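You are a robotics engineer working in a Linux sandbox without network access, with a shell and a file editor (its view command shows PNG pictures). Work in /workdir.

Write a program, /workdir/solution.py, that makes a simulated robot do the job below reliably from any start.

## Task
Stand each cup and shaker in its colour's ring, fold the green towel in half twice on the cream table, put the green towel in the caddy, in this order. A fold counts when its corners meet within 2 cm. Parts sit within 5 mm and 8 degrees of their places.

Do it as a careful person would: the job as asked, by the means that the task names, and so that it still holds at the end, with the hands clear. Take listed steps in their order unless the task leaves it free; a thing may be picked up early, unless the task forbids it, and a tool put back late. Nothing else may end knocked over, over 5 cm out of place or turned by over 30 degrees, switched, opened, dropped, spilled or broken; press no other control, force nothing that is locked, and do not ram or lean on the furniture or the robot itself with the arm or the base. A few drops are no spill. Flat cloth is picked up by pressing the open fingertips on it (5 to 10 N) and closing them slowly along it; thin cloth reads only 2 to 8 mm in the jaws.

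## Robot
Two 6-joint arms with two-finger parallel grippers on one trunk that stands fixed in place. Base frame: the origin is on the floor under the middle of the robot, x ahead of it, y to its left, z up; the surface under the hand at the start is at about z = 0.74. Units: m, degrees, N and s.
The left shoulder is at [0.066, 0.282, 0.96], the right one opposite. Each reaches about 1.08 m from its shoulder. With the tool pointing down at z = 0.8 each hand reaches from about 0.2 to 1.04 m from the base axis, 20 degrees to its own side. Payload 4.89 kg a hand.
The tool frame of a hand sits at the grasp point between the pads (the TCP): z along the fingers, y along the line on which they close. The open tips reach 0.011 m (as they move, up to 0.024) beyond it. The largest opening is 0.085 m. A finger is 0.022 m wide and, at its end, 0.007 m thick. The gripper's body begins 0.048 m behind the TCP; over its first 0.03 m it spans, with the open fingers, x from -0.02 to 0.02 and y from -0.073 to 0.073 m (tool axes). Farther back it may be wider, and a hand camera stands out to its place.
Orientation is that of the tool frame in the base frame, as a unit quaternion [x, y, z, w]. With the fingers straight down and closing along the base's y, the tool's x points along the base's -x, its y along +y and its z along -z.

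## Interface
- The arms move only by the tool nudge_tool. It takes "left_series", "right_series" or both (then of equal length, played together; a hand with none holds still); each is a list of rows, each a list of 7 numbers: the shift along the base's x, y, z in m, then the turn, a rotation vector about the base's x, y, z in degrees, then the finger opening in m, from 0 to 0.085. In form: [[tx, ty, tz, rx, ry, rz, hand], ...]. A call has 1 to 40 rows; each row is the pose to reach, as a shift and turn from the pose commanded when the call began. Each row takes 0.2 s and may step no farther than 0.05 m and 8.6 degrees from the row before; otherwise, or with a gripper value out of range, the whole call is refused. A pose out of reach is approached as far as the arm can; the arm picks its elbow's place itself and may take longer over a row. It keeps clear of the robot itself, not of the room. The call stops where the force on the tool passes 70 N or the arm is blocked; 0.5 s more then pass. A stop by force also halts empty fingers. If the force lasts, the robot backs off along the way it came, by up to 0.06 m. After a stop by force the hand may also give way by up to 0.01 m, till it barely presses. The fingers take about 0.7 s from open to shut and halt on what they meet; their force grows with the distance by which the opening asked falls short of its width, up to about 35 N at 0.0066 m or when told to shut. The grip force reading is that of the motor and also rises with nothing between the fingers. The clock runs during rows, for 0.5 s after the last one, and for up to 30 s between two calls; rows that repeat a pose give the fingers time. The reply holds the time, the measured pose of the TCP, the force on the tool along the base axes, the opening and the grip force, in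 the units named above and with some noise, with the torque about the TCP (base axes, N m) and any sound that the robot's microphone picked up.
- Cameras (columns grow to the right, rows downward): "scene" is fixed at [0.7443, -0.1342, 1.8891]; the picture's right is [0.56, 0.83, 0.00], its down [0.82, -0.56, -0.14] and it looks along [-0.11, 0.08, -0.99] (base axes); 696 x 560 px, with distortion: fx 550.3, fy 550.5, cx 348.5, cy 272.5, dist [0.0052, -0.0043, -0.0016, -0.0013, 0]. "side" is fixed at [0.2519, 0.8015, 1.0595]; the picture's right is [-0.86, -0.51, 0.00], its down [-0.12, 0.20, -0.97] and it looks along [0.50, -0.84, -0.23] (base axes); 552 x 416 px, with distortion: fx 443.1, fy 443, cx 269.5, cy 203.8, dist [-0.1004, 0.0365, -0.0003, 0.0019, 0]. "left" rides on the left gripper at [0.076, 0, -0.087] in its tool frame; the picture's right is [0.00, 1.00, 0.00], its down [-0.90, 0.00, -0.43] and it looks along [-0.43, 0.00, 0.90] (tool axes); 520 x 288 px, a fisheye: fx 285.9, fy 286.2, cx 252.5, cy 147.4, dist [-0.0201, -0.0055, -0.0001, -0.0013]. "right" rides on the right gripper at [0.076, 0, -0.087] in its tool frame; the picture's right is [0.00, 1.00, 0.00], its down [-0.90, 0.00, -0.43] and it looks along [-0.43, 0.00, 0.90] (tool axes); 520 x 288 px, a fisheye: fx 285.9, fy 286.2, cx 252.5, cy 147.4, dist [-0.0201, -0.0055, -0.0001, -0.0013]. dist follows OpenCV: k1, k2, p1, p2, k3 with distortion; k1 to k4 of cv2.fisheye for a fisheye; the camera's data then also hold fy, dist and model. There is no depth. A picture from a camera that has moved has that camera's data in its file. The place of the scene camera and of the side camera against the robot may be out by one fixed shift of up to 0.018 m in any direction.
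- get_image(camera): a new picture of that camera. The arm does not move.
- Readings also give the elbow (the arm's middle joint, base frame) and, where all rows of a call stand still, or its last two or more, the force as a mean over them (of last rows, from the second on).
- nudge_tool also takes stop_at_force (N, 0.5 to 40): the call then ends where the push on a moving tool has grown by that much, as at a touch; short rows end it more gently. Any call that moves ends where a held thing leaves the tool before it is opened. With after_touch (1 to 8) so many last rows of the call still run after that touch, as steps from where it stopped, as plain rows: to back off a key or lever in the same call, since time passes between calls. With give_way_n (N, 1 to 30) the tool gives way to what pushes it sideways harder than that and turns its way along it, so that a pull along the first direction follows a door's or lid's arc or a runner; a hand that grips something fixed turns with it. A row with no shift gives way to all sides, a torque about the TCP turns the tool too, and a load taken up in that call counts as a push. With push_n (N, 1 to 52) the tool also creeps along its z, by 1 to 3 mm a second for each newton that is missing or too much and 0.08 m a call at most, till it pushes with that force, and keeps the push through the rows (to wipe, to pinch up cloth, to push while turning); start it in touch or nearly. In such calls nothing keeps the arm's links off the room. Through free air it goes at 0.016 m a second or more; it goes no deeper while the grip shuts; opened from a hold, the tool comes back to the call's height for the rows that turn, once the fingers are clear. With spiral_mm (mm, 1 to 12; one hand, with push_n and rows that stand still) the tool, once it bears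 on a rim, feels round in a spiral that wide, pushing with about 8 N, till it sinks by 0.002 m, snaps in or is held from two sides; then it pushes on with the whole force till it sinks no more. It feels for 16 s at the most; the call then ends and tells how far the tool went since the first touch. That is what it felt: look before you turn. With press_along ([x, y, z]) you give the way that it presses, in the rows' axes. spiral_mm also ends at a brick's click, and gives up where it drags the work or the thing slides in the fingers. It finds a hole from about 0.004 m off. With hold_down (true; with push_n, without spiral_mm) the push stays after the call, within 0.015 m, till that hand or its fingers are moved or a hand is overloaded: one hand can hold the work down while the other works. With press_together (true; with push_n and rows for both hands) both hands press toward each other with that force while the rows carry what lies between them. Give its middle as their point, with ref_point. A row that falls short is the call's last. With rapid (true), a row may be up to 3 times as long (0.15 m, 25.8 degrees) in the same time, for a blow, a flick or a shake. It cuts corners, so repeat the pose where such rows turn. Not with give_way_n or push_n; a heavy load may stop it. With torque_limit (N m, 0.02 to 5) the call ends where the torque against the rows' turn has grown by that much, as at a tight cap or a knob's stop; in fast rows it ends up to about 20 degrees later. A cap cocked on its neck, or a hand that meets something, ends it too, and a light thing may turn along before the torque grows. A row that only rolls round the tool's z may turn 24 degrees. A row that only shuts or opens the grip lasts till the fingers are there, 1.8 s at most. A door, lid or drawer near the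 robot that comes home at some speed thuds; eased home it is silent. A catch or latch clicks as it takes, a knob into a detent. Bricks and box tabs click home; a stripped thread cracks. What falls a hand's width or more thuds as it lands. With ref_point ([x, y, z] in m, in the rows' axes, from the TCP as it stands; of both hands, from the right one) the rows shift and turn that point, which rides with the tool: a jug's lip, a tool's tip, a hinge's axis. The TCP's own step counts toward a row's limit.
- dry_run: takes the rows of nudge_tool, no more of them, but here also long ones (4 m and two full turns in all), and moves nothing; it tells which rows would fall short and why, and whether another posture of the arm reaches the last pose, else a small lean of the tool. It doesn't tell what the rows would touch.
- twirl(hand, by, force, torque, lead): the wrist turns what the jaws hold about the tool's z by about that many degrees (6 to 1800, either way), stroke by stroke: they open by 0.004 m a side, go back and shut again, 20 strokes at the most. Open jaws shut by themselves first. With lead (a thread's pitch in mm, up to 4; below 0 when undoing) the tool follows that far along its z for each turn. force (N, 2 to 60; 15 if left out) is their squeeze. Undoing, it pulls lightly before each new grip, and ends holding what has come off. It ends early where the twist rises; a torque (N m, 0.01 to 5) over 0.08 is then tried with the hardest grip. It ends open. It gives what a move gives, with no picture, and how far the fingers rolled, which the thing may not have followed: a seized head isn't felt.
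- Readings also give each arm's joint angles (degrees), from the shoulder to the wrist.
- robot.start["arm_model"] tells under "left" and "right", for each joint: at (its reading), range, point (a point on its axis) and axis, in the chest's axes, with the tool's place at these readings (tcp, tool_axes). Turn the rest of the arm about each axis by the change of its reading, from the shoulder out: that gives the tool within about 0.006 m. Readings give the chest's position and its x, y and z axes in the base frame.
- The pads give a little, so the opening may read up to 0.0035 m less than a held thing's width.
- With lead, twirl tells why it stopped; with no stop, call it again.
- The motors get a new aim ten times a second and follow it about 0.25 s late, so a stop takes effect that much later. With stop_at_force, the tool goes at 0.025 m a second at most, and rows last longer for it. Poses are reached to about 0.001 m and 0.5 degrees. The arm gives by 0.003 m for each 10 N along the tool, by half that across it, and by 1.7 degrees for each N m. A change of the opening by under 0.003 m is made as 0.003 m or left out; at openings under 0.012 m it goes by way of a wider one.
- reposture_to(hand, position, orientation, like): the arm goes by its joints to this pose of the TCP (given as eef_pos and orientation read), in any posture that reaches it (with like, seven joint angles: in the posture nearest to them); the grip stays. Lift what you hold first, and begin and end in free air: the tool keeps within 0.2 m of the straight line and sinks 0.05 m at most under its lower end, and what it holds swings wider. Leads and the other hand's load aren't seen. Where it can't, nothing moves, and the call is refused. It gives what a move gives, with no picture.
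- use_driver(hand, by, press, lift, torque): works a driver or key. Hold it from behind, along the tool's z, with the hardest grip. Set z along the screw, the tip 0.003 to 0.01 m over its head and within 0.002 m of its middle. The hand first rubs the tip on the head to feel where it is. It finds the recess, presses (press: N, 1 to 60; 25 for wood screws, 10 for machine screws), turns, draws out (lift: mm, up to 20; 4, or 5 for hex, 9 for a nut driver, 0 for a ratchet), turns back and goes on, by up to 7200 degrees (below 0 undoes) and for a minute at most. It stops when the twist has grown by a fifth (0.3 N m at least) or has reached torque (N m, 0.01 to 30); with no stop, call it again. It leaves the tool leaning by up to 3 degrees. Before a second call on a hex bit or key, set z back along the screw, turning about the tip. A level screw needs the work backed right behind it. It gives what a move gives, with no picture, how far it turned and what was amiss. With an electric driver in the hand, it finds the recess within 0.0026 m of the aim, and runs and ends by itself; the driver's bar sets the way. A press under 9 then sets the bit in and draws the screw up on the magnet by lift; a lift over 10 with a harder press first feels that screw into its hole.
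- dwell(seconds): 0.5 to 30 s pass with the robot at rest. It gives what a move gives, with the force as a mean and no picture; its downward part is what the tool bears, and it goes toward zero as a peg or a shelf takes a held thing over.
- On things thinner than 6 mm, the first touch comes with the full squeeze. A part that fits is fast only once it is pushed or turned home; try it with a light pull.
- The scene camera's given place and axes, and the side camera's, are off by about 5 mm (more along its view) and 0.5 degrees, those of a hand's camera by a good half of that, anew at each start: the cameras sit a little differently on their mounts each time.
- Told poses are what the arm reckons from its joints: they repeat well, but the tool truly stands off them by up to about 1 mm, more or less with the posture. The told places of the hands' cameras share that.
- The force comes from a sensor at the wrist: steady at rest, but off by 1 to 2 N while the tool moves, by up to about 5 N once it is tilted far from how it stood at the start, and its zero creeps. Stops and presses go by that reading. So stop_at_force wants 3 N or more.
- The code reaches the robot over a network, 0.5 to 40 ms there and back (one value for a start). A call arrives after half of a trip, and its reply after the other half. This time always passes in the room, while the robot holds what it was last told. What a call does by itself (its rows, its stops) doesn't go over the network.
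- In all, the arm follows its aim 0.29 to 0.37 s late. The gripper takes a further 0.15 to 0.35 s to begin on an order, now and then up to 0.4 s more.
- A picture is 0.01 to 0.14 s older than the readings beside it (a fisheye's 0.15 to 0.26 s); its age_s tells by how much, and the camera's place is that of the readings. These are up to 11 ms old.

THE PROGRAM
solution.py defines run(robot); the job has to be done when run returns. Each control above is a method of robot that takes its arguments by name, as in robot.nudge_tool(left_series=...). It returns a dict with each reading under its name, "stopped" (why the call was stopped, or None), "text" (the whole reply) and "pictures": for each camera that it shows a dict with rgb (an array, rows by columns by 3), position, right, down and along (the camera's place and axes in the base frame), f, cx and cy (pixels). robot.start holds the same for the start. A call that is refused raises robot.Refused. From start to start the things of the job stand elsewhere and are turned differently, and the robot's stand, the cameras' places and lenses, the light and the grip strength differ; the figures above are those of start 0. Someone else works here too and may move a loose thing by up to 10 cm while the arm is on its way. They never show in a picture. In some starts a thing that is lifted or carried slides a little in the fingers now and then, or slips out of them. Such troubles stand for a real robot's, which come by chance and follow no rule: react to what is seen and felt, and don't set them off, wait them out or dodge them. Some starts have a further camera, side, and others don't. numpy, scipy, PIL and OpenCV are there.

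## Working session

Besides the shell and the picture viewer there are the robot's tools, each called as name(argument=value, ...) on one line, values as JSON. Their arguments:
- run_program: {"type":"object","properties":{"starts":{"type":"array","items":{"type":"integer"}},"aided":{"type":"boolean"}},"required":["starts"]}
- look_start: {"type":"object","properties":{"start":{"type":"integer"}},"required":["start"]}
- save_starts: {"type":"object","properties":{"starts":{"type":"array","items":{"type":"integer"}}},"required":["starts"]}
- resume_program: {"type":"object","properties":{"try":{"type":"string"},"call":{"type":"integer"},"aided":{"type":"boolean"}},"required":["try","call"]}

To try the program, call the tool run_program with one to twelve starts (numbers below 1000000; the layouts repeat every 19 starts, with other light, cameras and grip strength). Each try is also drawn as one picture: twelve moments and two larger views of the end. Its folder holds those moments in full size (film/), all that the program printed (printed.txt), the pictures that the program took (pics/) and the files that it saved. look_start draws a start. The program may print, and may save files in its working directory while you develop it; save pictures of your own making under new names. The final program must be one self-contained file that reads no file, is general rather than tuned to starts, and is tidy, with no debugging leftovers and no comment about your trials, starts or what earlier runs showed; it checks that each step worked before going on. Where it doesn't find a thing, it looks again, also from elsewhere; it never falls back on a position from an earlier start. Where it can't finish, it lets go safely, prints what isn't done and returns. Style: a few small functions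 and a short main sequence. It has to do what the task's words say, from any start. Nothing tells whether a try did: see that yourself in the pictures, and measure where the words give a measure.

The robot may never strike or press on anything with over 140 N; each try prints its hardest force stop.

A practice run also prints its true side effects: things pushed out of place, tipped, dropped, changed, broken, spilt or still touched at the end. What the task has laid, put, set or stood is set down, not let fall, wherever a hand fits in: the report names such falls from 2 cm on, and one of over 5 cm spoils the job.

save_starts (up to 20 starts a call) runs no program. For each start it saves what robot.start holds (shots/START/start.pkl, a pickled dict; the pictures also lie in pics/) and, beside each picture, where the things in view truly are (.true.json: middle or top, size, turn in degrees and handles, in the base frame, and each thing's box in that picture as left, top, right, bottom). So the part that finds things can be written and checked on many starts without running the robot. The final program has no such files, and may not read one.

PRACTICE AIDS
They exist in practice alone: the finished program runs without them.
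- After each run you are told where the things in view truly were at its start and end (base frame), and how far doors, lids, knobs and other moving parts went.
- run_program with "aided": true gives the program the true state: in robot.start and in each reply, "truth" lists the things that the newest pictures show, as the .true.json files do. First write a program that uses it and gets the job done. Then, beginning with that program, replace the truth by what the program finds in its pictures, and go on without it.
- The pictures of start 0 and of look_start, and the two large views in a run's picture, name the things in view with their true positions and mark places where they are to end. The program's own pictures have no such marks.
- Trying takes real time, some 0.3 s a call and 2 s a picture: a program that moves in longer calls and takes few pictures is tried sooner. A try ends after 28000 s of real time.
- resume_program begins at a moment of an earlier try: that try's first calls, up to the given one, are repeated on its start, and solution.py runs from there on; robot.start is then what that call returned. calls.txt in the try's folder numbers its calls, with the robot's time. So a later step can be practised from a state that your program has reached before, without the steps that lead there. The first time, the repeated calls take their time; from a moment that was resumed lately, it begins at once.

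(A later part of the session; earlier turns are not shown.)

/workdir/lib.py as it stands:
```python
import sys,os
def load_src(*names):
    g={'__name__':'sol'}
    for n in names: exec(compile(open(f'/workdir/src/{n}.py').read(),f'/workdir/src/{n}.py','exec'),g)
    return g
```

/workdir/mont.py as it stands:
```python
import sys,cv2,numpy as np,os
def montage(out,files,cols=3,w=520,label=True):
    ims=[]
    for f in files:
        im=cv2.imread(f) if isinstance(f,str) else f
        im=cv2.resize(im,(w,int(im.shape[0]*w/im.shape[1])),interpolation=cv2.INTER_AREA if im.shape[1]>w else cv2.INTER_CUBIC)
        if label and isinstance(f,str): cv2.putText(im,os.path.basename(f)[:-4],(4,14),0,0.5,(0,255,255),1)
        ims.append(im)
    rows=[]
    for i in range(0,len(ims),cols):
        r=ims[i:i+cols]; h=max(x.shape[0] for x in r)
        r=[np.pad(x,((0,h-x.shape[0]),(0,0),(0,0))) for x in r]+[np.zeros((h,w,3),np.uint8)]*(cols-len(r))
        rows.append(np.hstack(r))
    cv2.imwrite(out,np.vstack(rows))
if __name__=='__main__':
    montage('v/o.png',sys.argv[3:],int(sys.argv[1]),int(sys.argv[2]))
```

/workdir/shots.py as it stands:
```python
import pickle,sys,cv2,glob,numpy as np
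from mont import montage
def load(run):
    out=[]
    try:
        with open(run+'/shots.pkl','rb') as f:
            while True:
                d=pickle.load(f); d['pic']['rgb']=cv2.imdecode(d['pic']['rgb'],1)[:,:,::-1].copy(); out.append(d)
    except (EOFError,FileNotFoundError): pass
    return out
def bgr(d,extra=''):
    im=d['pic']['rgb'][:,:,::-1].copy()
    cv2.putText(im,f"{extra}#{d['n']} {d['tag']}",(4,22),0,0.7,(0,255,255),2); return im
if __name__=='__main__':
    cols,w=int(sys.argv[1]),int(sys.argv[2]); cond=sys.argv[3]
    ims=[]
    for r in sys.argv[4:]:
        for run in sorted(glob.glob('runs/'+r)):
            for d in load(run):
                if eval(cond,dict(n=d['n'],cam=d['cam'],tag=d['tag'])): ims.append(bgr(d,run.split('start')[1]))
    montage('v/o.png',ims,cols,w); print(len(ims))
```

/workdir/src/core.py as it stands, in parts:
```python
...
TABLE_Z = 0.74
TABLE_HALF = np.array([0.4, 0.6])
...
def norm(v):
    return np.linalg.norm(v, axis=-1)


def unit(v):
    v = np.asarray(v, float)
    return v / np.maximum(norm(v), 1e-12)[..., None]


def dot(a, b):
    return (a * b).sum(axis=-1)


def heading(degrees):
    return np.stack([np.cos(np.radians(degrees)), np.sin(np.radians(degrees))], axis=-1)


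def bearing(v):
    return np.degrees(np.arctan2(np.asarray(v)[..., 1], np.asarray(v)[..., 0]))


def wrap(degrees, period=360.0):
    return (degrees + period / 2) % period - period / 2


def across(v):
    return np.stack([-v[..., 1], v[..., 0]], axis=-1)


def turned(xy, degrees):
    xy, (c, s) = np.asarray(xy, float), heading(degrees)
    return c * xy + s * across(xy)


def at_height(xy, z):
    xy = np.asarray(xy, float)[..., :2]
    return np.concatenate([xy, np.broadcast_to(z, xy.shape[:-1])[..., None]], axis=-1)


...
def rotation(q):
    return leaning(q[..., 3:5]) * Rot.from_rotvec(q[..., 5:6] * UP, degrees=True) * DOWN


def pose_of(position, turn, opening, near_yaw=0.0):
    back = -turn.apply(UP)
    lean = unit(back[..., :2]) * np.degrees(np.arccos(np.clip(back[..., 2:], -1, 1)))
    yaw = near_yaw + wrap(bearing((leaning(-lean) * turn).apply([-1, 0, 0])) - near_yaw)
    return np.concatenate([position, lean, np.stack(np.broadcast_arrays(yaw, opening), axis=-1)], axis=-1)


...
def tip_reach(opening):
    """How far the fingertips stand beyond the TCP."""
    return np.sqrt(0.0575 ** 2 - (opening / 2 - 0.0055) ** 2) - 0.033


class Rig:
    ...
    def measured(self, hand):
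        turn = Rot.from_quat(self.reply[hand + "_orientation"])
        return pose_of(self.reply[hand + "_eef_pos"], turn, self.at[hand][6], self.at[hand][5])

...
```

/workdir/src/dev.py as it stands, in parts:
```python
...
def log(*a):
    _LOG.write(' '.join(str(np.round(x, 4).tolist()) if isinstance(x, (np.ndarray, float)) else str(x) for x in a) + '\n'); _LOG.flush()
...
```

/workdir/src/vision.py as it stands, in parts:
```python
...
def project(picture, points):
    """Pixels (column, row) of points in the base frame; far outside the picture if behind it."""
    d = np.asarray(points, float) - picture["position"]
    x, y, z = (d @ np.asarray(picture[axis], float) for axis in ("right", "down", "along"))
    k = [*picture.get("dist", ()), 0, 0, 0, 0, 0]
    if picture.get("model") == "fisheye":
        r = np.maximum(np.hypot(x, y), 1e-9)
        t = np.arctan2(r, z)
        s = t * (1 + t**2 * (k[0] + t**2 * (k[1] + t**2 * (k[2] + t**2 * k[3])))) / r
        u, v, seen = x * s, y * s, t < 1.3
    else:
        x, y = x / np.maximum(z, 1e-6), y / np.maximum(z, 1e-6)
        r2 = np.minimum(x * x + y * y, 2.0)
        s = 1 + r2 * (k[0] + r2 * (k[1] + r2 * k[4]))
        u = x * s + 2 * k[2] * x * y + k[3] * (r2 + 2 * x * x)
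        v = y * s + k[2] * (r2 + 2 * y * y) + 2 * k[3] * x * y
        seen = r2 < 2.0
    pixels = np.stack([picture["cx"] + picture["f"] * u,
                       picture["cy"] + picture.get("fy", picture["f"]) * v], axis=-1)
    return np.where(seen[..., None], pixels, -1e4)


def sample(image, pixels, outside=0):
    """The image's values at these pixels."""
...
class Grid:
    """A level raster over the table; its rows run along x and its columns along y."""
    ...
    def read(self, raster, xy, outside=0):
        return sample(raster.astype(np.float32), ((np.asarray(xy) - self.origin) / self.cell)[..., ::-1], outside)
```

```bash
cd /workdir && cut -c1-190 runs/011_start34/log.txt | sed -n '22,200p' | grep -v "dwell\|pic " | sed 's/real=[0-9]*//; s/the force on the tool changed by as much.*line/TOUCH/' | head -60; echo; grep -h "held thing\|sound\|heard" runs/011_start{19,21}/log.txt | cut -c1-260; tail -1 runs/011_start35/log.txt
```

```text
#18 nudge t=34.8    | l [0.4288, 0.2851, 1.0011] F[0.3, -0.1, -0.1] w0.0852 | r [0.4334, -0.511, 0.9965] F[0.0, 0.0, -0.4] w0.0852
#19 nudge t=35.7    | l [0.4199, 0.2904, 1.0001] F[0.3, 0.4, 0.3] w0.0852 | r [0.42, -0.5089, 1.0007] F[0.0, -0.1, 0.5] w0.0852
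== orange cup left
PLAN 0.0003 [0.611, 0.241, 0.8037, -0.0, -0.0, 0.0, 0.079] [0.349, -0.189, 0.7957, -0.0, -0.0, -60.0, 0.067]
#22 nudge t=39.3    | l [0.6109, 0.2408, 0.8881] F[0.4, 0.0, 0.1] w0.0804
== orange cup hover
#25 nudge t=44.5  {'stop_at_force': 6}  | l [0.6108, 0.2408, 0.8041] F[0.0, 0.2, 0.6] w0.0804
#26 nudge t=46.5    | l [0.6108, 0.2408, 0.8042] F[-0.1, 0.1, 0.4] w0.0560
grip 25.2
#27 nudge t=50.8    | l [0.3486, -0.1894, 0.8317] F[-0.1, -0.1, -0.1] w0.0560
== orange cup held
true held [0.349, -0.19, 0.811] 0 want [0.349, -0.189, 0.811]
#30 nudge t=53.8  {'stop_at_force': 4}  | l [0.3489, -0.1897, 0.7996] F[0.2, 0.0, 0.0] w0.0560
#31 nudge t=55.4  {'stop_at_force': 4} stopped in row 4 (left hand): the force on the tool changed by as much as was asked; the c | l [0.3491, -0.189, 0.7962] F[0.2, 0.1, 1.1] w0.056
#32 nudge t=56.7    | l [0.3491, -0.189, 0.7962] F[0.2, -0.1, 0.2] w0.0672
#33 nudge t=57.9    | l [0.349, -0.1886, 0.8802] F[-0.1, 0.3, -0.1] w0.0672
== orange cup left
true put [0.349, -0.189, 0.775] 0 want [0.349, -0.189, 0.775]
#36 nudge t=62.6    | l [0.42, 0.291, 1.0001] F[-0.1, 0.1, 0.1] w0.0852
== orange cup right
PLAN 0.1233 [0.3447, -0.1902, 0.7948, -21.7333, -5.8234, 15.0, 0.079] [0.794, -0.6795, 0.8008, 0.0, 22.5, -90.0, 0.067]
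#37 nudge t=65.8    | r [0.3285, -0.1947, 0.8781] F[0.4, 0.8, -0.2] w0.0792
== orange cup hover
#40 nudge t=70.9  {'stop_at_force': 6}  | r [0.3448, -0.1903, 0.7938] F[-0.1, 0.6, -0.3] w0.0792
#41 nudge t=73.1    | r [0.3439, -0.1904, 0.7942] F[-0.2, 0.7, -0.5] w0.0560
grip 25.5
#42 nudge t=77.5   stopped in row 19 (right hand): the held thing left the tool; the commanded pose is now th | r [0.7012, -0.5142, 0.9048] F[-0.3, -0.7, -0.1] w0.0492 heard: thud
== orange cup held
true held [0.572, -0.537, 0.774] 89 want [0.794, -0.684, 0.817]
#45 nudge t=87.2  {'stop_at_force': 4}  | r [0.7528, -0.6056, 0.8492] F[-0.8, -0.8, -0.1] w0.0492
#46 nudge t=94.3  {'stop_at_force': 4}  | r [0.7936, -0.6794, 0.8052] F[-0.4, -1.3, 0.0] w0.0492
#47 nudge t=95.8  {'stop_at_force': 4}  | r [0.7935, -0.6793, 0.7977] F[-0.9, -1.4, -0.2] w0.0492
#48 nudge t=97.8    | r [0.7935, -0.6793, 0.7978] F[-0.5, -1.9, 0.0] w0.0672
#49 nudge t=98.9    | r [0.7941, -0.6629, 0.8836] F[-1.1, -1.2, 0.4] w0.0672
== orange cup left
true put [0.571, -0.546, 0.774] 89 want [0.794, -0.684, 0.781]
#52 nudge t=104.6    | r [0.4198, -0.5087, 0.9999] F[-0.2, 0.0, 0.1] w0.0852
== white shaker left
PLAN 0.0002 [0.584, 0.143, 0.8085, -0.0, -0.0, -15.0, 0.054] [0.349, -0.189, 0.8005, -0.0, -0.0, -60.0, 0.042]
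#53 nudge t=107.4    | l [0.5838, 0.1431, 0.8934] F[0.4, 0.3, -0.2] w0.0540
== white shaker hover
#56 nudge t=112.6  {'stop_at_force': 6}  | l [0.5839, 0.1434, 0.8086] F[0.0, 0.2, 0.3] w0.0540
#57 nudge t=114.8    | l [0.5839, 0.1434, 0.8086] F[-0.2, 0.0, 0.3] w0.0312
grip 29.6
#58 nudge t=117.5   stopped in row 10 (left hand): the held thing left the tool; the commanded pose is now the | l [0.4325, -0.0705, 0.9046] F[0.3, 0.2, -0.2] w0.0252 heard: thud
== white shaker held
true held [0.496, 0.018, 0.776] 0 want [0.349, -0.189, 0.812]
#61 nudge t=126.2  {'stop_at_force': 4}  | l [0.3495, -0.1892, 0.8047] F[0.5, 0.1, 0.2] w0.0252
#62 nudge t=127.8  {'stop_at_force': 4}  | l [0.3494, -0.1894, 0.7973] F[-0.1, -0.1, 0.2] w0.0252
#63 nudge t=129.1    | l [0.3494, -0.1894, 0.7973] F[0.3, 0.0, 0.3] w0.0424
#64 nudge t=130.2    | l [0.3493, -0.1894, 0.8855] F[0.2, -0.6, -0.3] w0.0424
== white shaker left
true put [0.496, 0.018, 0.776] 0 want [0.349, -0.189, 0.776]
#67 nudge t=134.9    | l [0.4203, 0.2909, 1.0001] F[0.1, 0.0, -0.4] w0.0848
== white shaker right
PLAN 0.0 [0.496, 0.018, 0.8005, -0.0, -0.0, 30.0, 0.054] [0.7295, -0.474, 0.8065, -0.0, -0.0, -15.0, 0.042]
#68 nudge t=138.9    | r [0.4958, 0.0185, 0.8856] F[-0.1, -0.3, 0.5] w0.0536
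== white shaker hover
#71 nudge t=144.1  {'stop_at_force': 6}  | r [0.4959, 0.0186, 0.8008] F[-0.1, 0.1, 0.1] w0.0536
#72 nudge t=146.3    | r [0.4958, 0.0181, 0.8009] F[0.1, 0.0, 0.4] w0.0316

#73 nudge t=135.5 real=195  stopped in row 14 (right hand): the held thing left the tool; the commanded pose is now th | r [0.7715, -0.3177, 0.9039] F[0.2, 0.5, -0.3] w0.0248 heard: thud
#87 nudge t=157.1 real=267  stopped in row 15 (left hand): the held thing left the tool; the commanded pose is now the | l [0.4031, -0.0962, 0.9049] F[0.7, -0.4, 0.8] w0.0252 heard: thud
#102 nudge t=184.7 real=298  stopped in row 7 (right hand): the held thing left the tool; the commanded pose is now the | r [0.5286, -0.1177, 0.905] F[0.1, 0.7, -0.3] w0.0252 heard: thud
#111 nudge t=197.2 real=323   | r [0.4203, -0.3084, 1.0004] F[0.8, 0.2, -0.3] w0.0853
```

```bash
cd /workdir && python3 shots.py 4 400 "tag=='survey' and cam!='scene' or ('white' in tag and 'left' not in tag[-4:]) or 'orange cup held' in tag or tag=='black shaker held'" '011_start30'
```

```text
15
```

View /workdir/v/o.png

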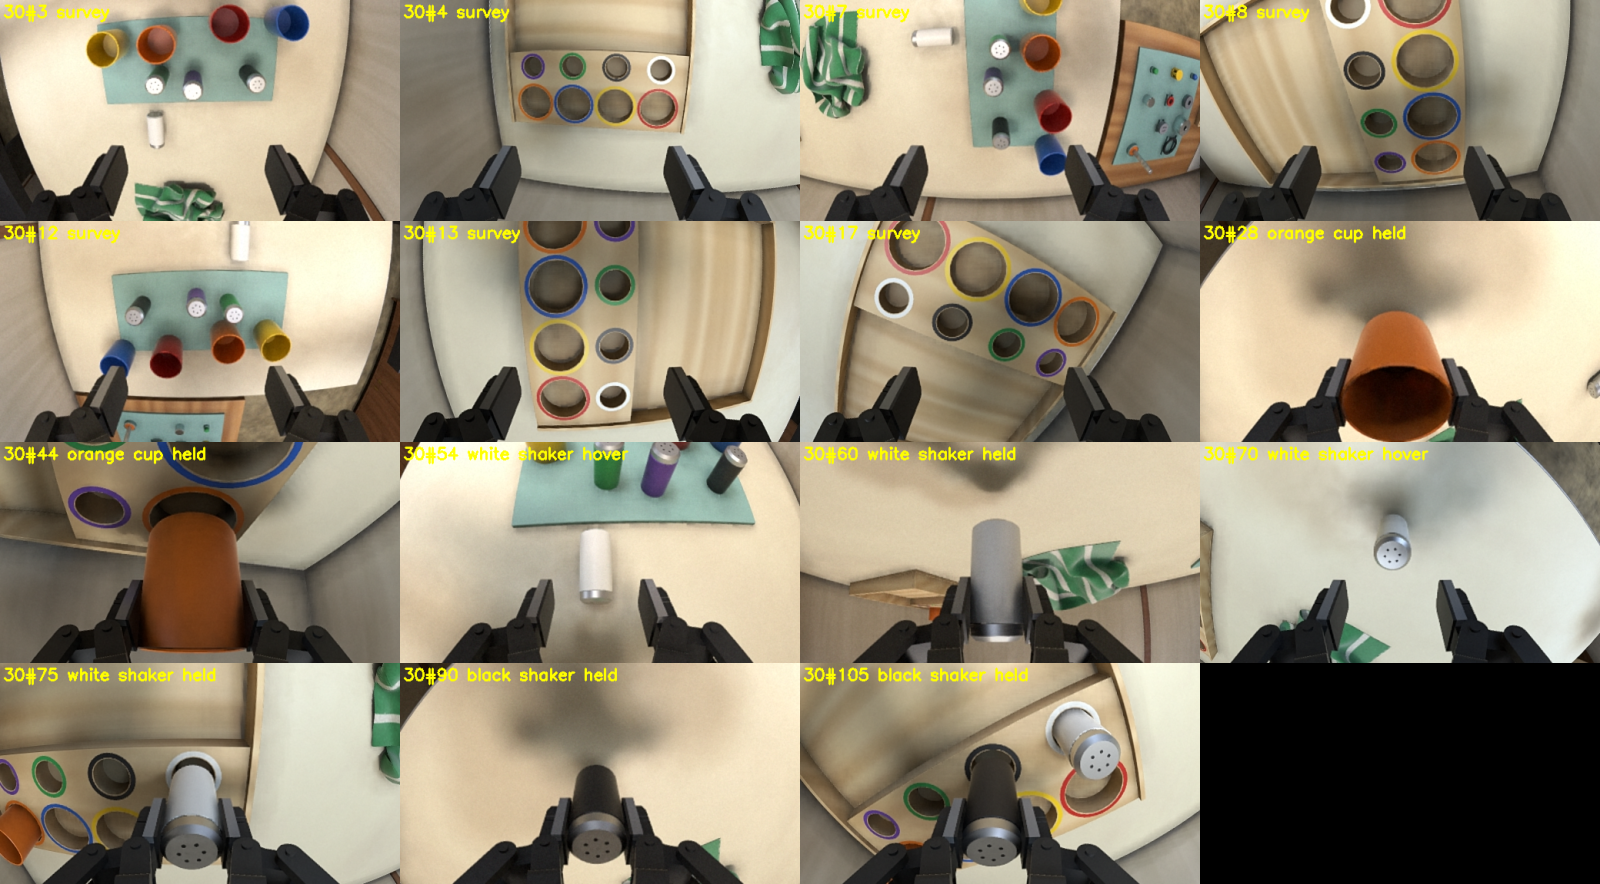

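```bash
cd /workdir && cat >> src/vision.py <<'E'


def log_colour(rgb):
    """Red against green, blue against green and lightness, as logarithms."""
    r, g, b = np.moveaxis(np.log(np.asarray(rgb, np.float32) + 4), -1, 0)
    return np.stack([r - g, b - g, (r + g + b) / 3], axis=-1)


def ramp(x, zero, one):
    return np.clip((x - zero) / (one - zero), 0, 1)


def table_colour(picture, table):
    """How the cream table looks to this camera; it serves as the white balance."""
    seen = Grid(table, TABLE_HALF - 0.04, 0.008).view(picture, picture["rgb"], TABLE_Z).reshape(-1, 3)
    seen = log_colour(seen[(seen.min(axis=1) > 40) & (seen.max(axis=1) < 252)])
    colour = np.array([0.11, -0.2, 5.1])
    for spread in (0.15, 0.1, 0.06):
        like = (norm(seen[:, :2] - colour[:2]) < spread) & (abs(seen[:, 2] - colour[2]) < 0.6)
        colour = np.median(seen[like], axis=0) if like.sum() > 30 else colour
    return colour


CREAM = np.array([0.05, -0.12, 0.0])
WOOD = np.array([0.2, -0.33])
HUES = {"red": (-4, 22), "orange": (-44, 16), "yellow": (-77, 12),
        "green": (-145, 28), "blue": (132, 30), "purple": (70, 28)}


def remounted(picture, error):
    """The picture with its camera shifted (m) and turned (rad) in the camera's own axes."""
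    axes = np.array([picture["right"], picture["down"], picture["along"]], float)
    right, down, along = Rot.from_rotvec(error[3:]).as_matrix().T @ axes
    return dict(picture, position=picture["position"] + error[:3] @ axes, right=right, down=down, along=along)


class View:
    """A picture with its colours balanced, its edges marked and the robot's fingers blanked out."""

    def __init__(self, picture, white, hands=()):
        self.picture = picture
        rgb = picture["rgb"].astype(np.float32)
        self.colour = (log_colour(cv2.GaussianBlur(rgb, (0, 0), 0.8)) - white + CREAM).astype(np.float32)
        self.clear = np.ones(rgb.shape[:2], np.float32)
        for q in hands:
            for block in finger_blocks(q):
                corners = project(picture, block)
                corners = corners[corners[:, 0] > -1e3]
                if len(corners) > 2:
                    cv2.fillConvexPoly(self.clear, cv2.convexHull(corners.astype(np.int32)), 0)
        smooth = cv2.GaussianBlur(rgb, (0, 0), 0.9)
        dx, dy = (cv2.Sobel(smooth, -1, *order) / 8 for order in ((1, 0), (0, 1)))
        power = dot(dx, dx) + dot(dy, dy)
        scale = np.sqrt(power + 1e-6) * (2 * cv2.GaussianBlur(np.sqrt(power), (0, 0), 3) + 3)
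        self.edges = np.dstack([dot(dx, dx) - dot(dy, dy), 2 * dot(dx, dy)]) * (self.clear / scale)[..., None]
        self.soft_edges = 2 * cv2.GaussianBlur(self.edges, (0, 0), 2.0)
        self.likenesses = {}

    def likeness(self, name):
        """From 0 to 1, how much each pixel has the named colour."""
        if name not in self.likenesses:
            strength, light = norm(self.colour[..., :2]), self.colour[..., 2]
            if name == "white":
                like = ramp(strength, 0.13, 0.05) * ramp(light, -1.3, -0.8)
            elif name == "black":
                like = ramp(strength, 0.32, 0.2) * ramp(light, -0.6, -1.0)
            else:
                hue, spread = HUES[name]
                like = ramp(abs(wrap(bearing(self.colour) - hue)), 1.5 * spread, 0.7 * spread)
                like *= ramp(strength, *((0.42, 0.6) if name in ("orange", "yellow") else (0.24, 0.42)))
            self.likenesses[name] = (like * self.clear).astype(np.float32)
        return self.likenesses[name]


def finger_blocks(q):
    """Corner points of convex blocks that cover both fingers of a hand."""
    half, tip = q[6] / 2, tip_reach(q[6])
    sections = [(0.012, half, half + 0.009, tip + 0.001), (0.012, half, half + 0.016, tip - 0.036),
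                (0.017, half - 0.002, half + 0.028, tip - 0.044), (0.021, 0.0, 0.075, -0.08)]
    return [q[:3] + rotation(q).apply([(sx * x, side * y, z) for x, *ys, z in pair for y in ys for sx in (-1, 1)])
            for side in (-1, 1) for pair in zip(sections, sections[1:])]


def normals_of(curves):
    """Unit normals of curves of pixels that run along the second last axis."""
    return across(unit(np.gradient(curves, axis=-2)))


def edge_strength(field, pixels, normals):
    x, y = normals[..., 0], normals[..., 1]
    return dot(sample(field, pixels), np.stack([x * x - y * y, 2 * x * y], axis=-1))


def align(outlines, views, spread, reaches=(5, 3, 2)):
    """Fits a model to the edges in the views, from its parameters at zero, which may vary by about spread.

    outlines(parameters, view) gives curves of pixels and which of their points can be seen.
    Returns the parameters and the share of those points that lie on an edge.
    """
    x, spread = np.zeros(len(spread)), np.asarray(spread, float)
    for reach in reaches:
        found, steps = [], np.arange(-reach, reach + 0.1, 0.25)
        for view in views:
            curves, shown = outlines(x * spread, view)
            shown = shown & (sample(view.clear, curves) > 0.9)
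            points, normals = curves[shown], normals_of(curves)[shown]
            if shown.any():
                profile = edge_strength(view.edges, points[:, None] + steps[:, None] * normals[:, None], normals[:, None])
                peak = np.argmax(profile * (1 - 0.4 * (steps / reach) ** 2), axis=1)
                near = np.maximum(profile, 0) ** 4 * (abs(steps - steps[peak, None]) < 1.1) + 1e-12
                offset = (near @ steps) / near.sum(axis=1)
                weight = ramp(profile.max(axis=1), 0.12, 0.4)
                found.append((view, shown, points + offset[:, None] * normals, normals, weight))
        if not found:
            return x * spread, 0.0

        def misses(x):
            return np.concatenate([dot(outlines(x * spread, view)[0][shown] - points, normals)
                                   for view, shown, points, normals, _ in found])

        weights = np.concatenate([f[-1] for f in found])
        slopes = np.column_stack([misses(x + 0.01 * e) - misses(x) for e in np.eye(len(x))]) / 0.01
        miss, change = misses(x), np.zeros(len(x))
        for soft in reach * np.array([1.0, 0.6, 0.4, 0.3, 0.3]):
            w = 0.5 * weights / (1 + ((miss + slopes @ change) / soft) ** 2)
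            change = -np.linalg.solve(slopes.T @ (w[:, None] * slopes) + np.eye(len(x)), slopes.T @ (w * miss) + x)
        x = x + change
    return x * spread, float(np.mean(weights * (abs(misses(x)) < 1.3)))
E
cat > t_ring.py <<'E'
import numpy as np,cv2,pickle,glob,time
from lib import load_src
from shots import load
from mont import montage
globals().update({k:v for k,v in load_src('core','vision').items() if k!='__name__'})
np.set_printoptions(precision=2,suppress=True,linewidth=200)
def q_of(d,h): r=d['read']; return pose_of(np.array(r[h+'_eef_pos']),Rot.from_quat(r[h+'_orientation']),min(r[h+'_width'],0.085))
if __name__=='__main__':
  ims=[];E={}
  for run in sorted(glob.glob('runs/011*')):
    D=load(run); tr={x['name']+str('top' in x):x for d in D[:9] for x in d['truth']}; T=np.array(tr['cream tableTrue']['top'][:2]); C=T+(0.065,-0.39)
    R=[d for d in D if d['tag']=='survey' and d['cam']=='right']
    w=table_colour(R[0]['pic'],T); V=[View(d['pic'],w,[q_of(d,'right')]) for d in R]
    circ=heading(np.arange(0,361,10.))
    def outl(x,v):
        c=np.array([(a,b*(1+x[11])) for a in (0.14+x[10],0.0755-x[10]) for b in (0.105,0.035,-0.035,-0.105)])
        r=np.repeat([0.0343+x[12],0.0222+x[13]],4)
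        P=at_height(C+x[6:8]+turned(c[:,None]+r[:,None,None]*circ,x[8]),0.77+x[9])
        px=project(remounted(v.picture,x[:6]),P); return px,np.ones(px.shape[:2],bool)
    t0=time.time()
    x,qual=align(outl,V,[0.003]*3+[0.006]*3+[0.004,0.004,1,0.004,0.001,0.01,0.001,0.001],(10,7,5,3,2,2,2))
    print(run[-2:],x[:3]*1e3,np.degrees(x[3:6]),'xy',x[6:8]*1e3,'yaw %.2f'%x[8],'z,row,scale,rr',x[9:]*1e3,round(qual,2),round(time.time()-t0,1),w,np.median(sample(V[0].colour,project(V[0].picture,at_height(C+np.random.randn(99,2)*0.02,0.746))),0))
    E[run]=x[:6]
    if len(ims)<4:
      for v in V:
        im=cv2.resize(v.picture['rgb'][:,:,::-1]*(0.6+0.4*v.clear[...,None]),None,fx=1.5,fy=1.5).astype(np.uint8)
        for p in outl(x,v)[0].reshape(-1,2): cv2.circle(im,tuple(np.round((p+.5)*1.5-.5).astype(int).tolist()),0,(0,255,0),-1)
        ims.append(im)
  montage('v/o.png',ims,2,780); pickle.dump(E,open('calib011.pkl','wb'))
E
python3 t_ring.py
```

```text
19 [-1.46  0.14  2.59] [-0.07  0.08  0.21] xy [ 0.35 -0.1 ] yaw 0.02 z,row,scale,rr [-0.95  0.05  8.83 -5.32  0.4 ] 0.99 0.1 [ 0.08 -0.23  4.74] [ 0.16 -0.24 -0.21]
21 [-2.4   0.56 -1.36] [ 0.09 -0.04  0.02] xy [1.95 2.1 ] yaw -0.25 z,row,scale,rr [-2.56 -0.16  2.56 -5.38  0.24] 0.99 0.1 [ 0.11 -0.22  5.11] [ 0.13 -0.24 -0.09]
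22 [ 0.83  0.55 -2.21] [0.09 0.4  0.12] xy [1.12 1.34] yaw 0.22 z,row,scale,rr [ 1.18 -0.2  -0.51 -5.51  0.19] 1.0 0.1 [ 0.13 -0.21  5.25] [ 0.14 -0.23 -0.12]
25 [-0.15  0.39  0.29] [-0.3  0.3  0.1] xy [0.2  0.31] yaw -0.04 z,row,scale,rr [ 0.42 -0.25  0.61 -5.46  0.22] 1.0 0.1 [ 0.17 -0.26  5.22] [ 0.13 -0.25 -0.14]
30 [ 1.96  0.15 -0.55] [-0.1  -0.1  -0.12] xy [-0.34  1.14] yaw 0.03 z,row,scale,rr [ 1.73 -1.74  1.21 -2.48  0.25] 0.89 0.1 [ 0.01 -0.09  5.36] [ 0.13 -0.22 -0.12]
32 [ 2.6  -2.06  0.55] [-0.1   0.27 -0.01] xy [ 0.99 -0.51] yaw -0.41 z,row,scale,rr [ 0.62  1.5   3.44 -2.54  0.25] 0.9 0.1 [ 0.09 -0.17  5.1 ] [ 0.14 -0.25 -0.12]
34 [ 0.13 -2.51 -1.4 ] [-0.35 -0.08 -0.06] xy [1.92 1.23] yaw -0.16 z,row,scale,rr [-0.12 -0.22  1.58 -5.58  0.21] 0.99 0.1 [ 0.14 -0.25  5.17] [ 0.14 -0.25 -0.14]
35 [ 1.36  0.91 -1.89] [-0.14 -0.05  0.02] xy [ 0.36 -0.79] yaw 0.18 z,row,scale,rr [-0.27  1.45  0.46 -2.75  0.19] 0.89 0.1 [ 0.09 -0.18  5.34] [ 0.14 -0.24 -0.22]
```

View /workdir/v/o.png

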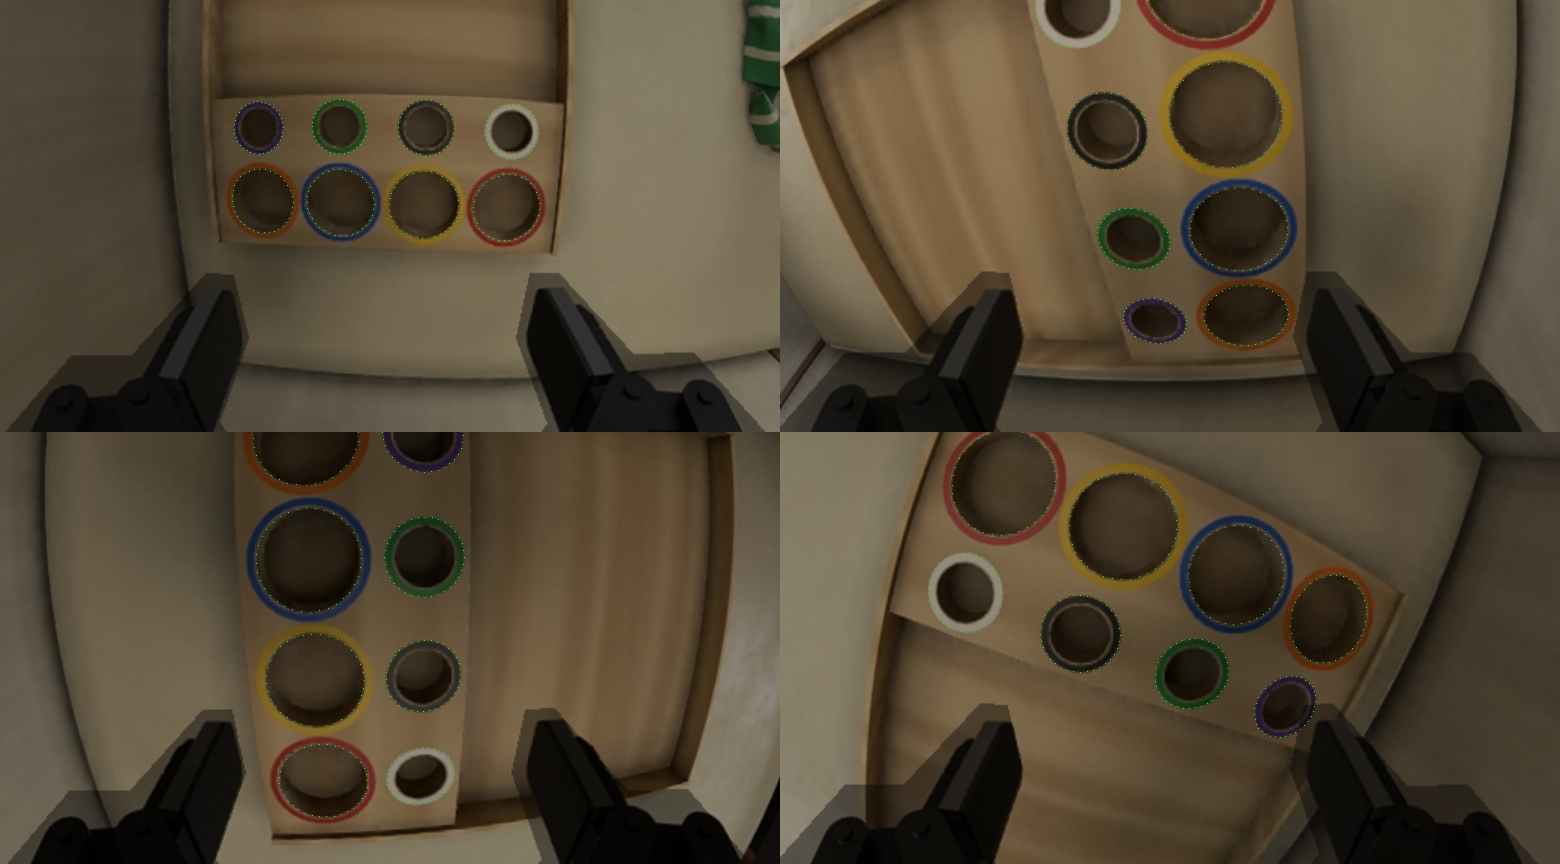

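```bash
cd /workdir && python3 - <<'E'
import re
s=open('src/vision.py').read()
s=s.replace('''def edge_strength(field, pixels, normals):
    x, y = normals[..., 0], normals[..., 1]
    return dot(sample(field, pixels), np.stack([x * x - y * y, 2 * x * y], axis=-1))
''','''def edge_strength(view, pixels, normals, soft=False):
    x, y = normals[..., 0], normals[..., 1]
    return dot(sample(view.soft_edges if soft else view.edges, pixels), np.stack([x * x - y * y, 2 * x * y], axis=-1))
''')
s=s.replace("def align(outlines, views, spread, reaches=(5, 3, 2)):","def align(outlines, views, spread, reaches, strength=edge_strength):")
s=s.replace("profile = edge_strength(view.edges, points","profile = strength(view, points")
s=s.replace("WOOD = np.array([0.2, -0.33])","WOOD = np.array([0.16, -0.27])")
s=s.replace('''            elif name == "black":''','''            elif name == "paint":
                like = cv2.GaussianBlur(ramp(norm(self.colour[..., :2] - WOOD), 0.1, 0.35), (0, 0), 1.5)
            elif name == "black":''')
open('src/vision.py','w').write(s)
s=open('t_ring.py').read()
a=s.index("    def outl"); b=s.index("    E[run]")
s=s[:a]+'''    def outl(x,v,radii=None):
        c=np.array([(a,b*(1+x[11])) for a in (0.1398+x[10],0.0757-x[10]) for b in (0.105,0.035,-0.035,-0.105)])
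        if radii is None: r=np.repeat([0.0343+x[12],0.0224+x[13],0.029+x[14],0.0175+x[15]],4); c=np.vstack([c,c])
        else: r=np.repeat(radii,4)
        P=at_height(C+x[6:8]+turned(c[:,None]+r[:,None,None]*circ,x[8]),0.77+x[9])
        px=project(remounted(v.picture,x[:6]),P); return px,np.ones(px.shape[:2],bool)
    t0=time.time(); sp=[0.003]*3+[0.005]*3+[0.004,0.004,1,ZS,1e-4,1e-4]+[0.0003]*4
    x0,q0=align(lambda x,v:outl(x,v,[0.032,0.02]),V,sp,(12,8,5,4),lambda v,p,n:sample(v.likeness('paint'),p))
    print(run[-2:],x0[:3]*1e3,np.degrees(x0[3:6]),'xy',x0[6:8]*1e3,'yaw %.2f'%x0[8],round(q0,2))
    x,qual=align(lambda x,v:outl(x+x0,v),V,sp,(2,2,2)); x=x+x0
    print('  ',x[:3]*1e3,np.degrees(x[3:6]),'xy',x[6:8]*1e3,'yaw %.2f'%x[8],'z,row,scale,rr',x[9:]*1e3,round(qual,2))
'''+s[b:]
s=s.replace("if __name__","import sys; ZS=float(sys.argv[1]) if __name__=='__main__' else 0\nif __name__")
open('t_ring.py','w').write(s)
E
python3 t_ring.py 0.003 | grep -v "^[0-9]"; python3 t_ring.py 0.0001
```

```text
   [-1.45  0.02  4.69] [-0.06  0.08  0.28] xy [0.33 0.06] yaw -0.08 z,row,scale,rr [-0.89  0.02  0.02  0.16  0.01 -0.28 -0.9 ] 0.99
   [-2.62  1.03 -1.47] [0.13 0.01 0.08] xy [1.96 2.25] yaw -0.29 z,row,scale,rr [-1.74 -0.01  0.02  0.17 -0.01 -0.23 -0.83] 0.98
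   [ 0.57  0.47 -2.53] [0.06 0.45 0.11] xy [1.18 1.35] yaw 0.24 z,row,scale,rr [ 1.36 -0.02  0.03  0.19  0.01 -0.23 -0.82] 0.97
   [-0.33  0.33  0.38] [-0.31  0.34  0.09] xy [0.25 0.33] yaw -0.03 z,row,scale,rr [ 0.52 -0.03  0.02  0.16  0.   -0.2  -0.77] 0.98
   [ 1.9   0.48 -0.49] [-0.05 -0.09 -0.12] xy [1.2  1.24] yaw 0.13 z,row,scale,rr [ 1.91 -0.01  0.02  0.16  0.04 -0.23 -0.77] 0.98
   [ 2.5  -2.9   1.87] [-0.22  0.29 -0.1 ] xy [-0.64 -0.69] yaw -0.31 z,row,scale,rr [-0.1  -0.04  0.02  0.16 -0.01 -0.22 -0.74] 0.98
   [ 0.15 -2.56 -1.31] [-0.38 -0.09 -0.06] xy [1.97 1.26] yaw -0.18 z,row,scale,rr [ 0.22 -0.02  0.03  0.15 -0.02 -0.34 -0.9 ] 0.98
   [ 1.31  0.45 -2.04] [-0.26 -0.04  0.03] xy [-1.26 -0.73] yaw 0.19 z,row,scale,rr [-0.4  -0.01  0.02  0.13 -0.   -0.33 -0.85] 0.98
19 [-1.58 -0.01  3.65] [-0.13  0.12  0.16] xy [ 0.53 -0.23] yaw 0.04 0.94
   [-1.45  0.26  3.9 ] [-0.07  0.07  0.34] xy [0.38 0.26] yaw -0.14 z,row,scale,rr [-0.04  0.02  0.02  0.16  0.   -0.28 -0.9 ] 0.99
21 [-2.85  1.24 -3.3 ] [0.02 0.06 0.04] xy [2.09 2.03] yaw -0.25 0.93
   [-2.64  1.78 -3.04] [0.13 0.01 0.08] xy [1.96 2.25] yaw -0.29 z,row,scale,rr [-0.   -0.01  0.02  0.17 -0.01 -0.23 -0.83] 0.98
22 [ 0.39 -0.44 -1.58] [-0.02  0.48  0.15] xy [1.18 1.25] yaw 0.19 0.9
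   [ 0.34  0.26 -1.3 ] [0.13 0.49 0.11] xy [1.08 1.33] yaw 0.25 z,row,scale,rr [ 0.01 -0.01  0.03  0.19  0.01 -0.23 -0.82] 0.97
25 [-0.34 -0.4   0.49] [-0.42  0.34  0.1 ] xy [0.37 0.17] yaw -0.03 0.9
   [-0.33  0.11  0.85] [-0.31  0.34  0.09] xy [0.25 0.33] yaw -0.03 z,row,scale,rr [ 0.   -0.03  0.02  0.16  0.   -0.2  -0.77] 0.98
30 [ 1.8  -0.46  1.23] [-0.08 -0.08 -0.11] xy [1.17 0.85] yaw 0.12 0.95
   [ 1.71 -0.19  1.21] [-0.03 -0.05 -0.21] xy [1.12 0.8 ] yaw 0.22 z,row,scale,rr [ 0.04 -0.01  0.01  0.17  0.04 -0.21 -0.77] 0.98
32 [ 2.5  -3.14  1.69] [-0.27  0.29 -0.01] xy [-0.58 -0.68] yaw -0.41 0.94
   [ 2.49 -2.88  1.78] [-0.22  0.29 -0.1 ] xy [-0.63 -0.68] yaw -0.31 z,row,scale,rr [-0.   -0.04  0.02  0.16 -0.01 -0.22 -0.74] 0.98
34 [-0.04 -3.05 -1.39] [-0.47 -0.05 -0.05] xy [2.1 1.1] yaw -0.18 0.9
   [ 0.15 -2.65 -1.11] [-0.38 -0.09 -0.06] xy [1.97 1.26] yaw -0.18 z,row,scale,rr [ 0.   -0.02  0.03  0.14 -0.02 -0.34 -0.9 ] 0.98
35 [ 1.26  0.46 -2.62] [-0.3  -0.03  0.03] xy [-1.15 -0.82] yaw 0.20 0.9
   [ 1.34  0.59 -2.39] [-0.27 -0.04  0.05] xy [-1.24 -0.64] yaw 0.18 z,row,scale,rr [-0.01 -0.01  0.02  0.13 -0.   -0.33 -0.85] 0.98
```

```bash
cd /workdir && python3 - <<'E'
import numpy as np,cv2,glob
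from shots import load
from mont import montage
ims=[]
for run,ns in (('011_start30',(54,60,75,90,28,44)),('011_start32',None)):
    for d in load('runs/'+run):
        if (ns and d['n'] in ns) or (not ns and d['tag'] in('black shaker hover','black shaker held')):
            im=d['pic']['rgb'][:,:,::-1]; ims.append(im[48:288,172:332].copy())
montage('v/o.png',ims,5,320)
E
grep -h -A8 "shaker held" runs/011_start{21,22,25,30,32,35}/log.txt | grep "| r" | grep stop_at | sed 's/real=[0-9]*//; s/stopped in row.*the c /TOUCH/' | cut -c1-120
```

```text
#75 nudge t=135.3  {'stop_at_force': 4}  | r [0.7298, -0.4239, 0.8101] F[0.4, -0.2, -0.5] w0.0316
#76 nudge t=136.7  {'stop_at_force': 4} stopped in row 4 (right hand): the force on the tool changed by as much as was a
#105 nudge t=194.5  {'stop_at_force': 4}  | r [0.5839, -0.2212, 0.8786] F[0.4, 0.0, 0.2] w0.0252
#106 nudge t=203.1  {'stop_at_force': 4}  | r [0.6384, -0.3236, 0.8536] F[0.4, -0.5, 0.0] w0.0252
#107 nudge t=211.8  {'stop_at_force': 4}  | r [0.6938, -0.4268, 0.8279] F[0.5, 0.5, 0.3] w0.0252
#108 nudge t=217.7  {'stop_at_force': 4}  | r [0.7296, -0.4942, 0.8109] F[0.4, 0.3, 0.7] w0.0252
#109 nudge t=219.1  {'stop_at_force': 4}  | r [0.7295, -0.4941, 0.8033] F[0.7, -0.3, 0.4] w0.0252
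#74 nudge t=134.8  {'stop_at_force': 4}  | r [0.7798, -0.4242, 0.8106] F[-0.3, 0.3, -0.3] w0.0316
#75 nudge t=136.3  {'stop_at_force': 4} stopped in row 4 (right hand): the force on the tool changed by as much as was a
#104 nudge t=188.1  {'stop_at_force': 4}  | r [0.7798, -0.494, 0.8105] F[-0.7, 0.9, 0.1] w0.0316
#105 nudge t=189.4  {'stop_at_force': 4} stopped in row 4 (right hand): the force on the tool changed by as much as was 
#75 nudge t=135.2  {'stop_at_force': 4}  | r [0.7797, -0.4736, 0.8103] F[0.4, -0.5, -0.5] w0.0312
#76 nudge t=136.8  {'stop_at_force': 4} stopped in row 4 (right hand): the force on the tool changed by as much as was a
#105 nudge t=187.8  {'stop_at_force': 4}  | r [0.7796, -0.5444, 0.8109] F[0.8, -0.3, -0.6] w0.0316
#106 nudge t=189.4  {'stop_at_force': 4} stopped in row 4 (right hand): the force on the tool changed by as much as was 
#76 nudge t=141.9  {'stop_at_force': 4}  | r [0.8293, -0.2732, 0.8096] F[0.0, 0.4, -0.1] w0.0320
#77 nudge t=143.6  {'stop_at_force': 4} stopped in row 4 (right hand): the force on the tool changed by as much as was a
#106 nudge t=196.4  {'stop_at_force': 4}  | r [0.8276, -0.3433, 0.8102] F[-1.1, -0.2, -0.4] w0.0316
#107 nudge t=197.6  {'stop_at_force': 4} stopped in row 3 (right hand): the force on the tool changed by as much as was 
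#74 nudge t=133.0  {'stop_at_force': 4}  | r [0.8796, -0.4741, 0.811] F[-0.5, -0.2, 0.0] w0.0317
#75 nudge t=134.7  {'stop_at_force': 4} stopped in row 4 (right hand): the force on the tool changed by as much as was a
#105 nudge t=188.5  {'stop_at_force': 4}  | r [0.879, -0.5436, 0.8107] F[0.2, 0.0, -0.3] w0.0319
#106 nudge t=190.0  {'stop_at_force': 4} stopped in row 4 (right hand): the force on the tool changed by as much as was 
#75 nudge t=135.3  {'stop_at_force': 4}  | r [0.8295, -0.2744, 0.8111] F[1.5, 0.4, -1.1] w0.0316
#76 nudge t=136.9  {'stop_at_force': 4} stopped in row 4 (right hand): the force on the tool changed by as much as was a
#105 nudge t=189.0  {'stop_at_force': 4}  | r [0.8277, -0.3428, 0.8097] F[0.5, 0.1, -1.0] w0.0321
#106 nudge t=190.7  {'stop_at_force': 4} stopped in row 4 (right hand): the force on the tool changed by as much as was 
```

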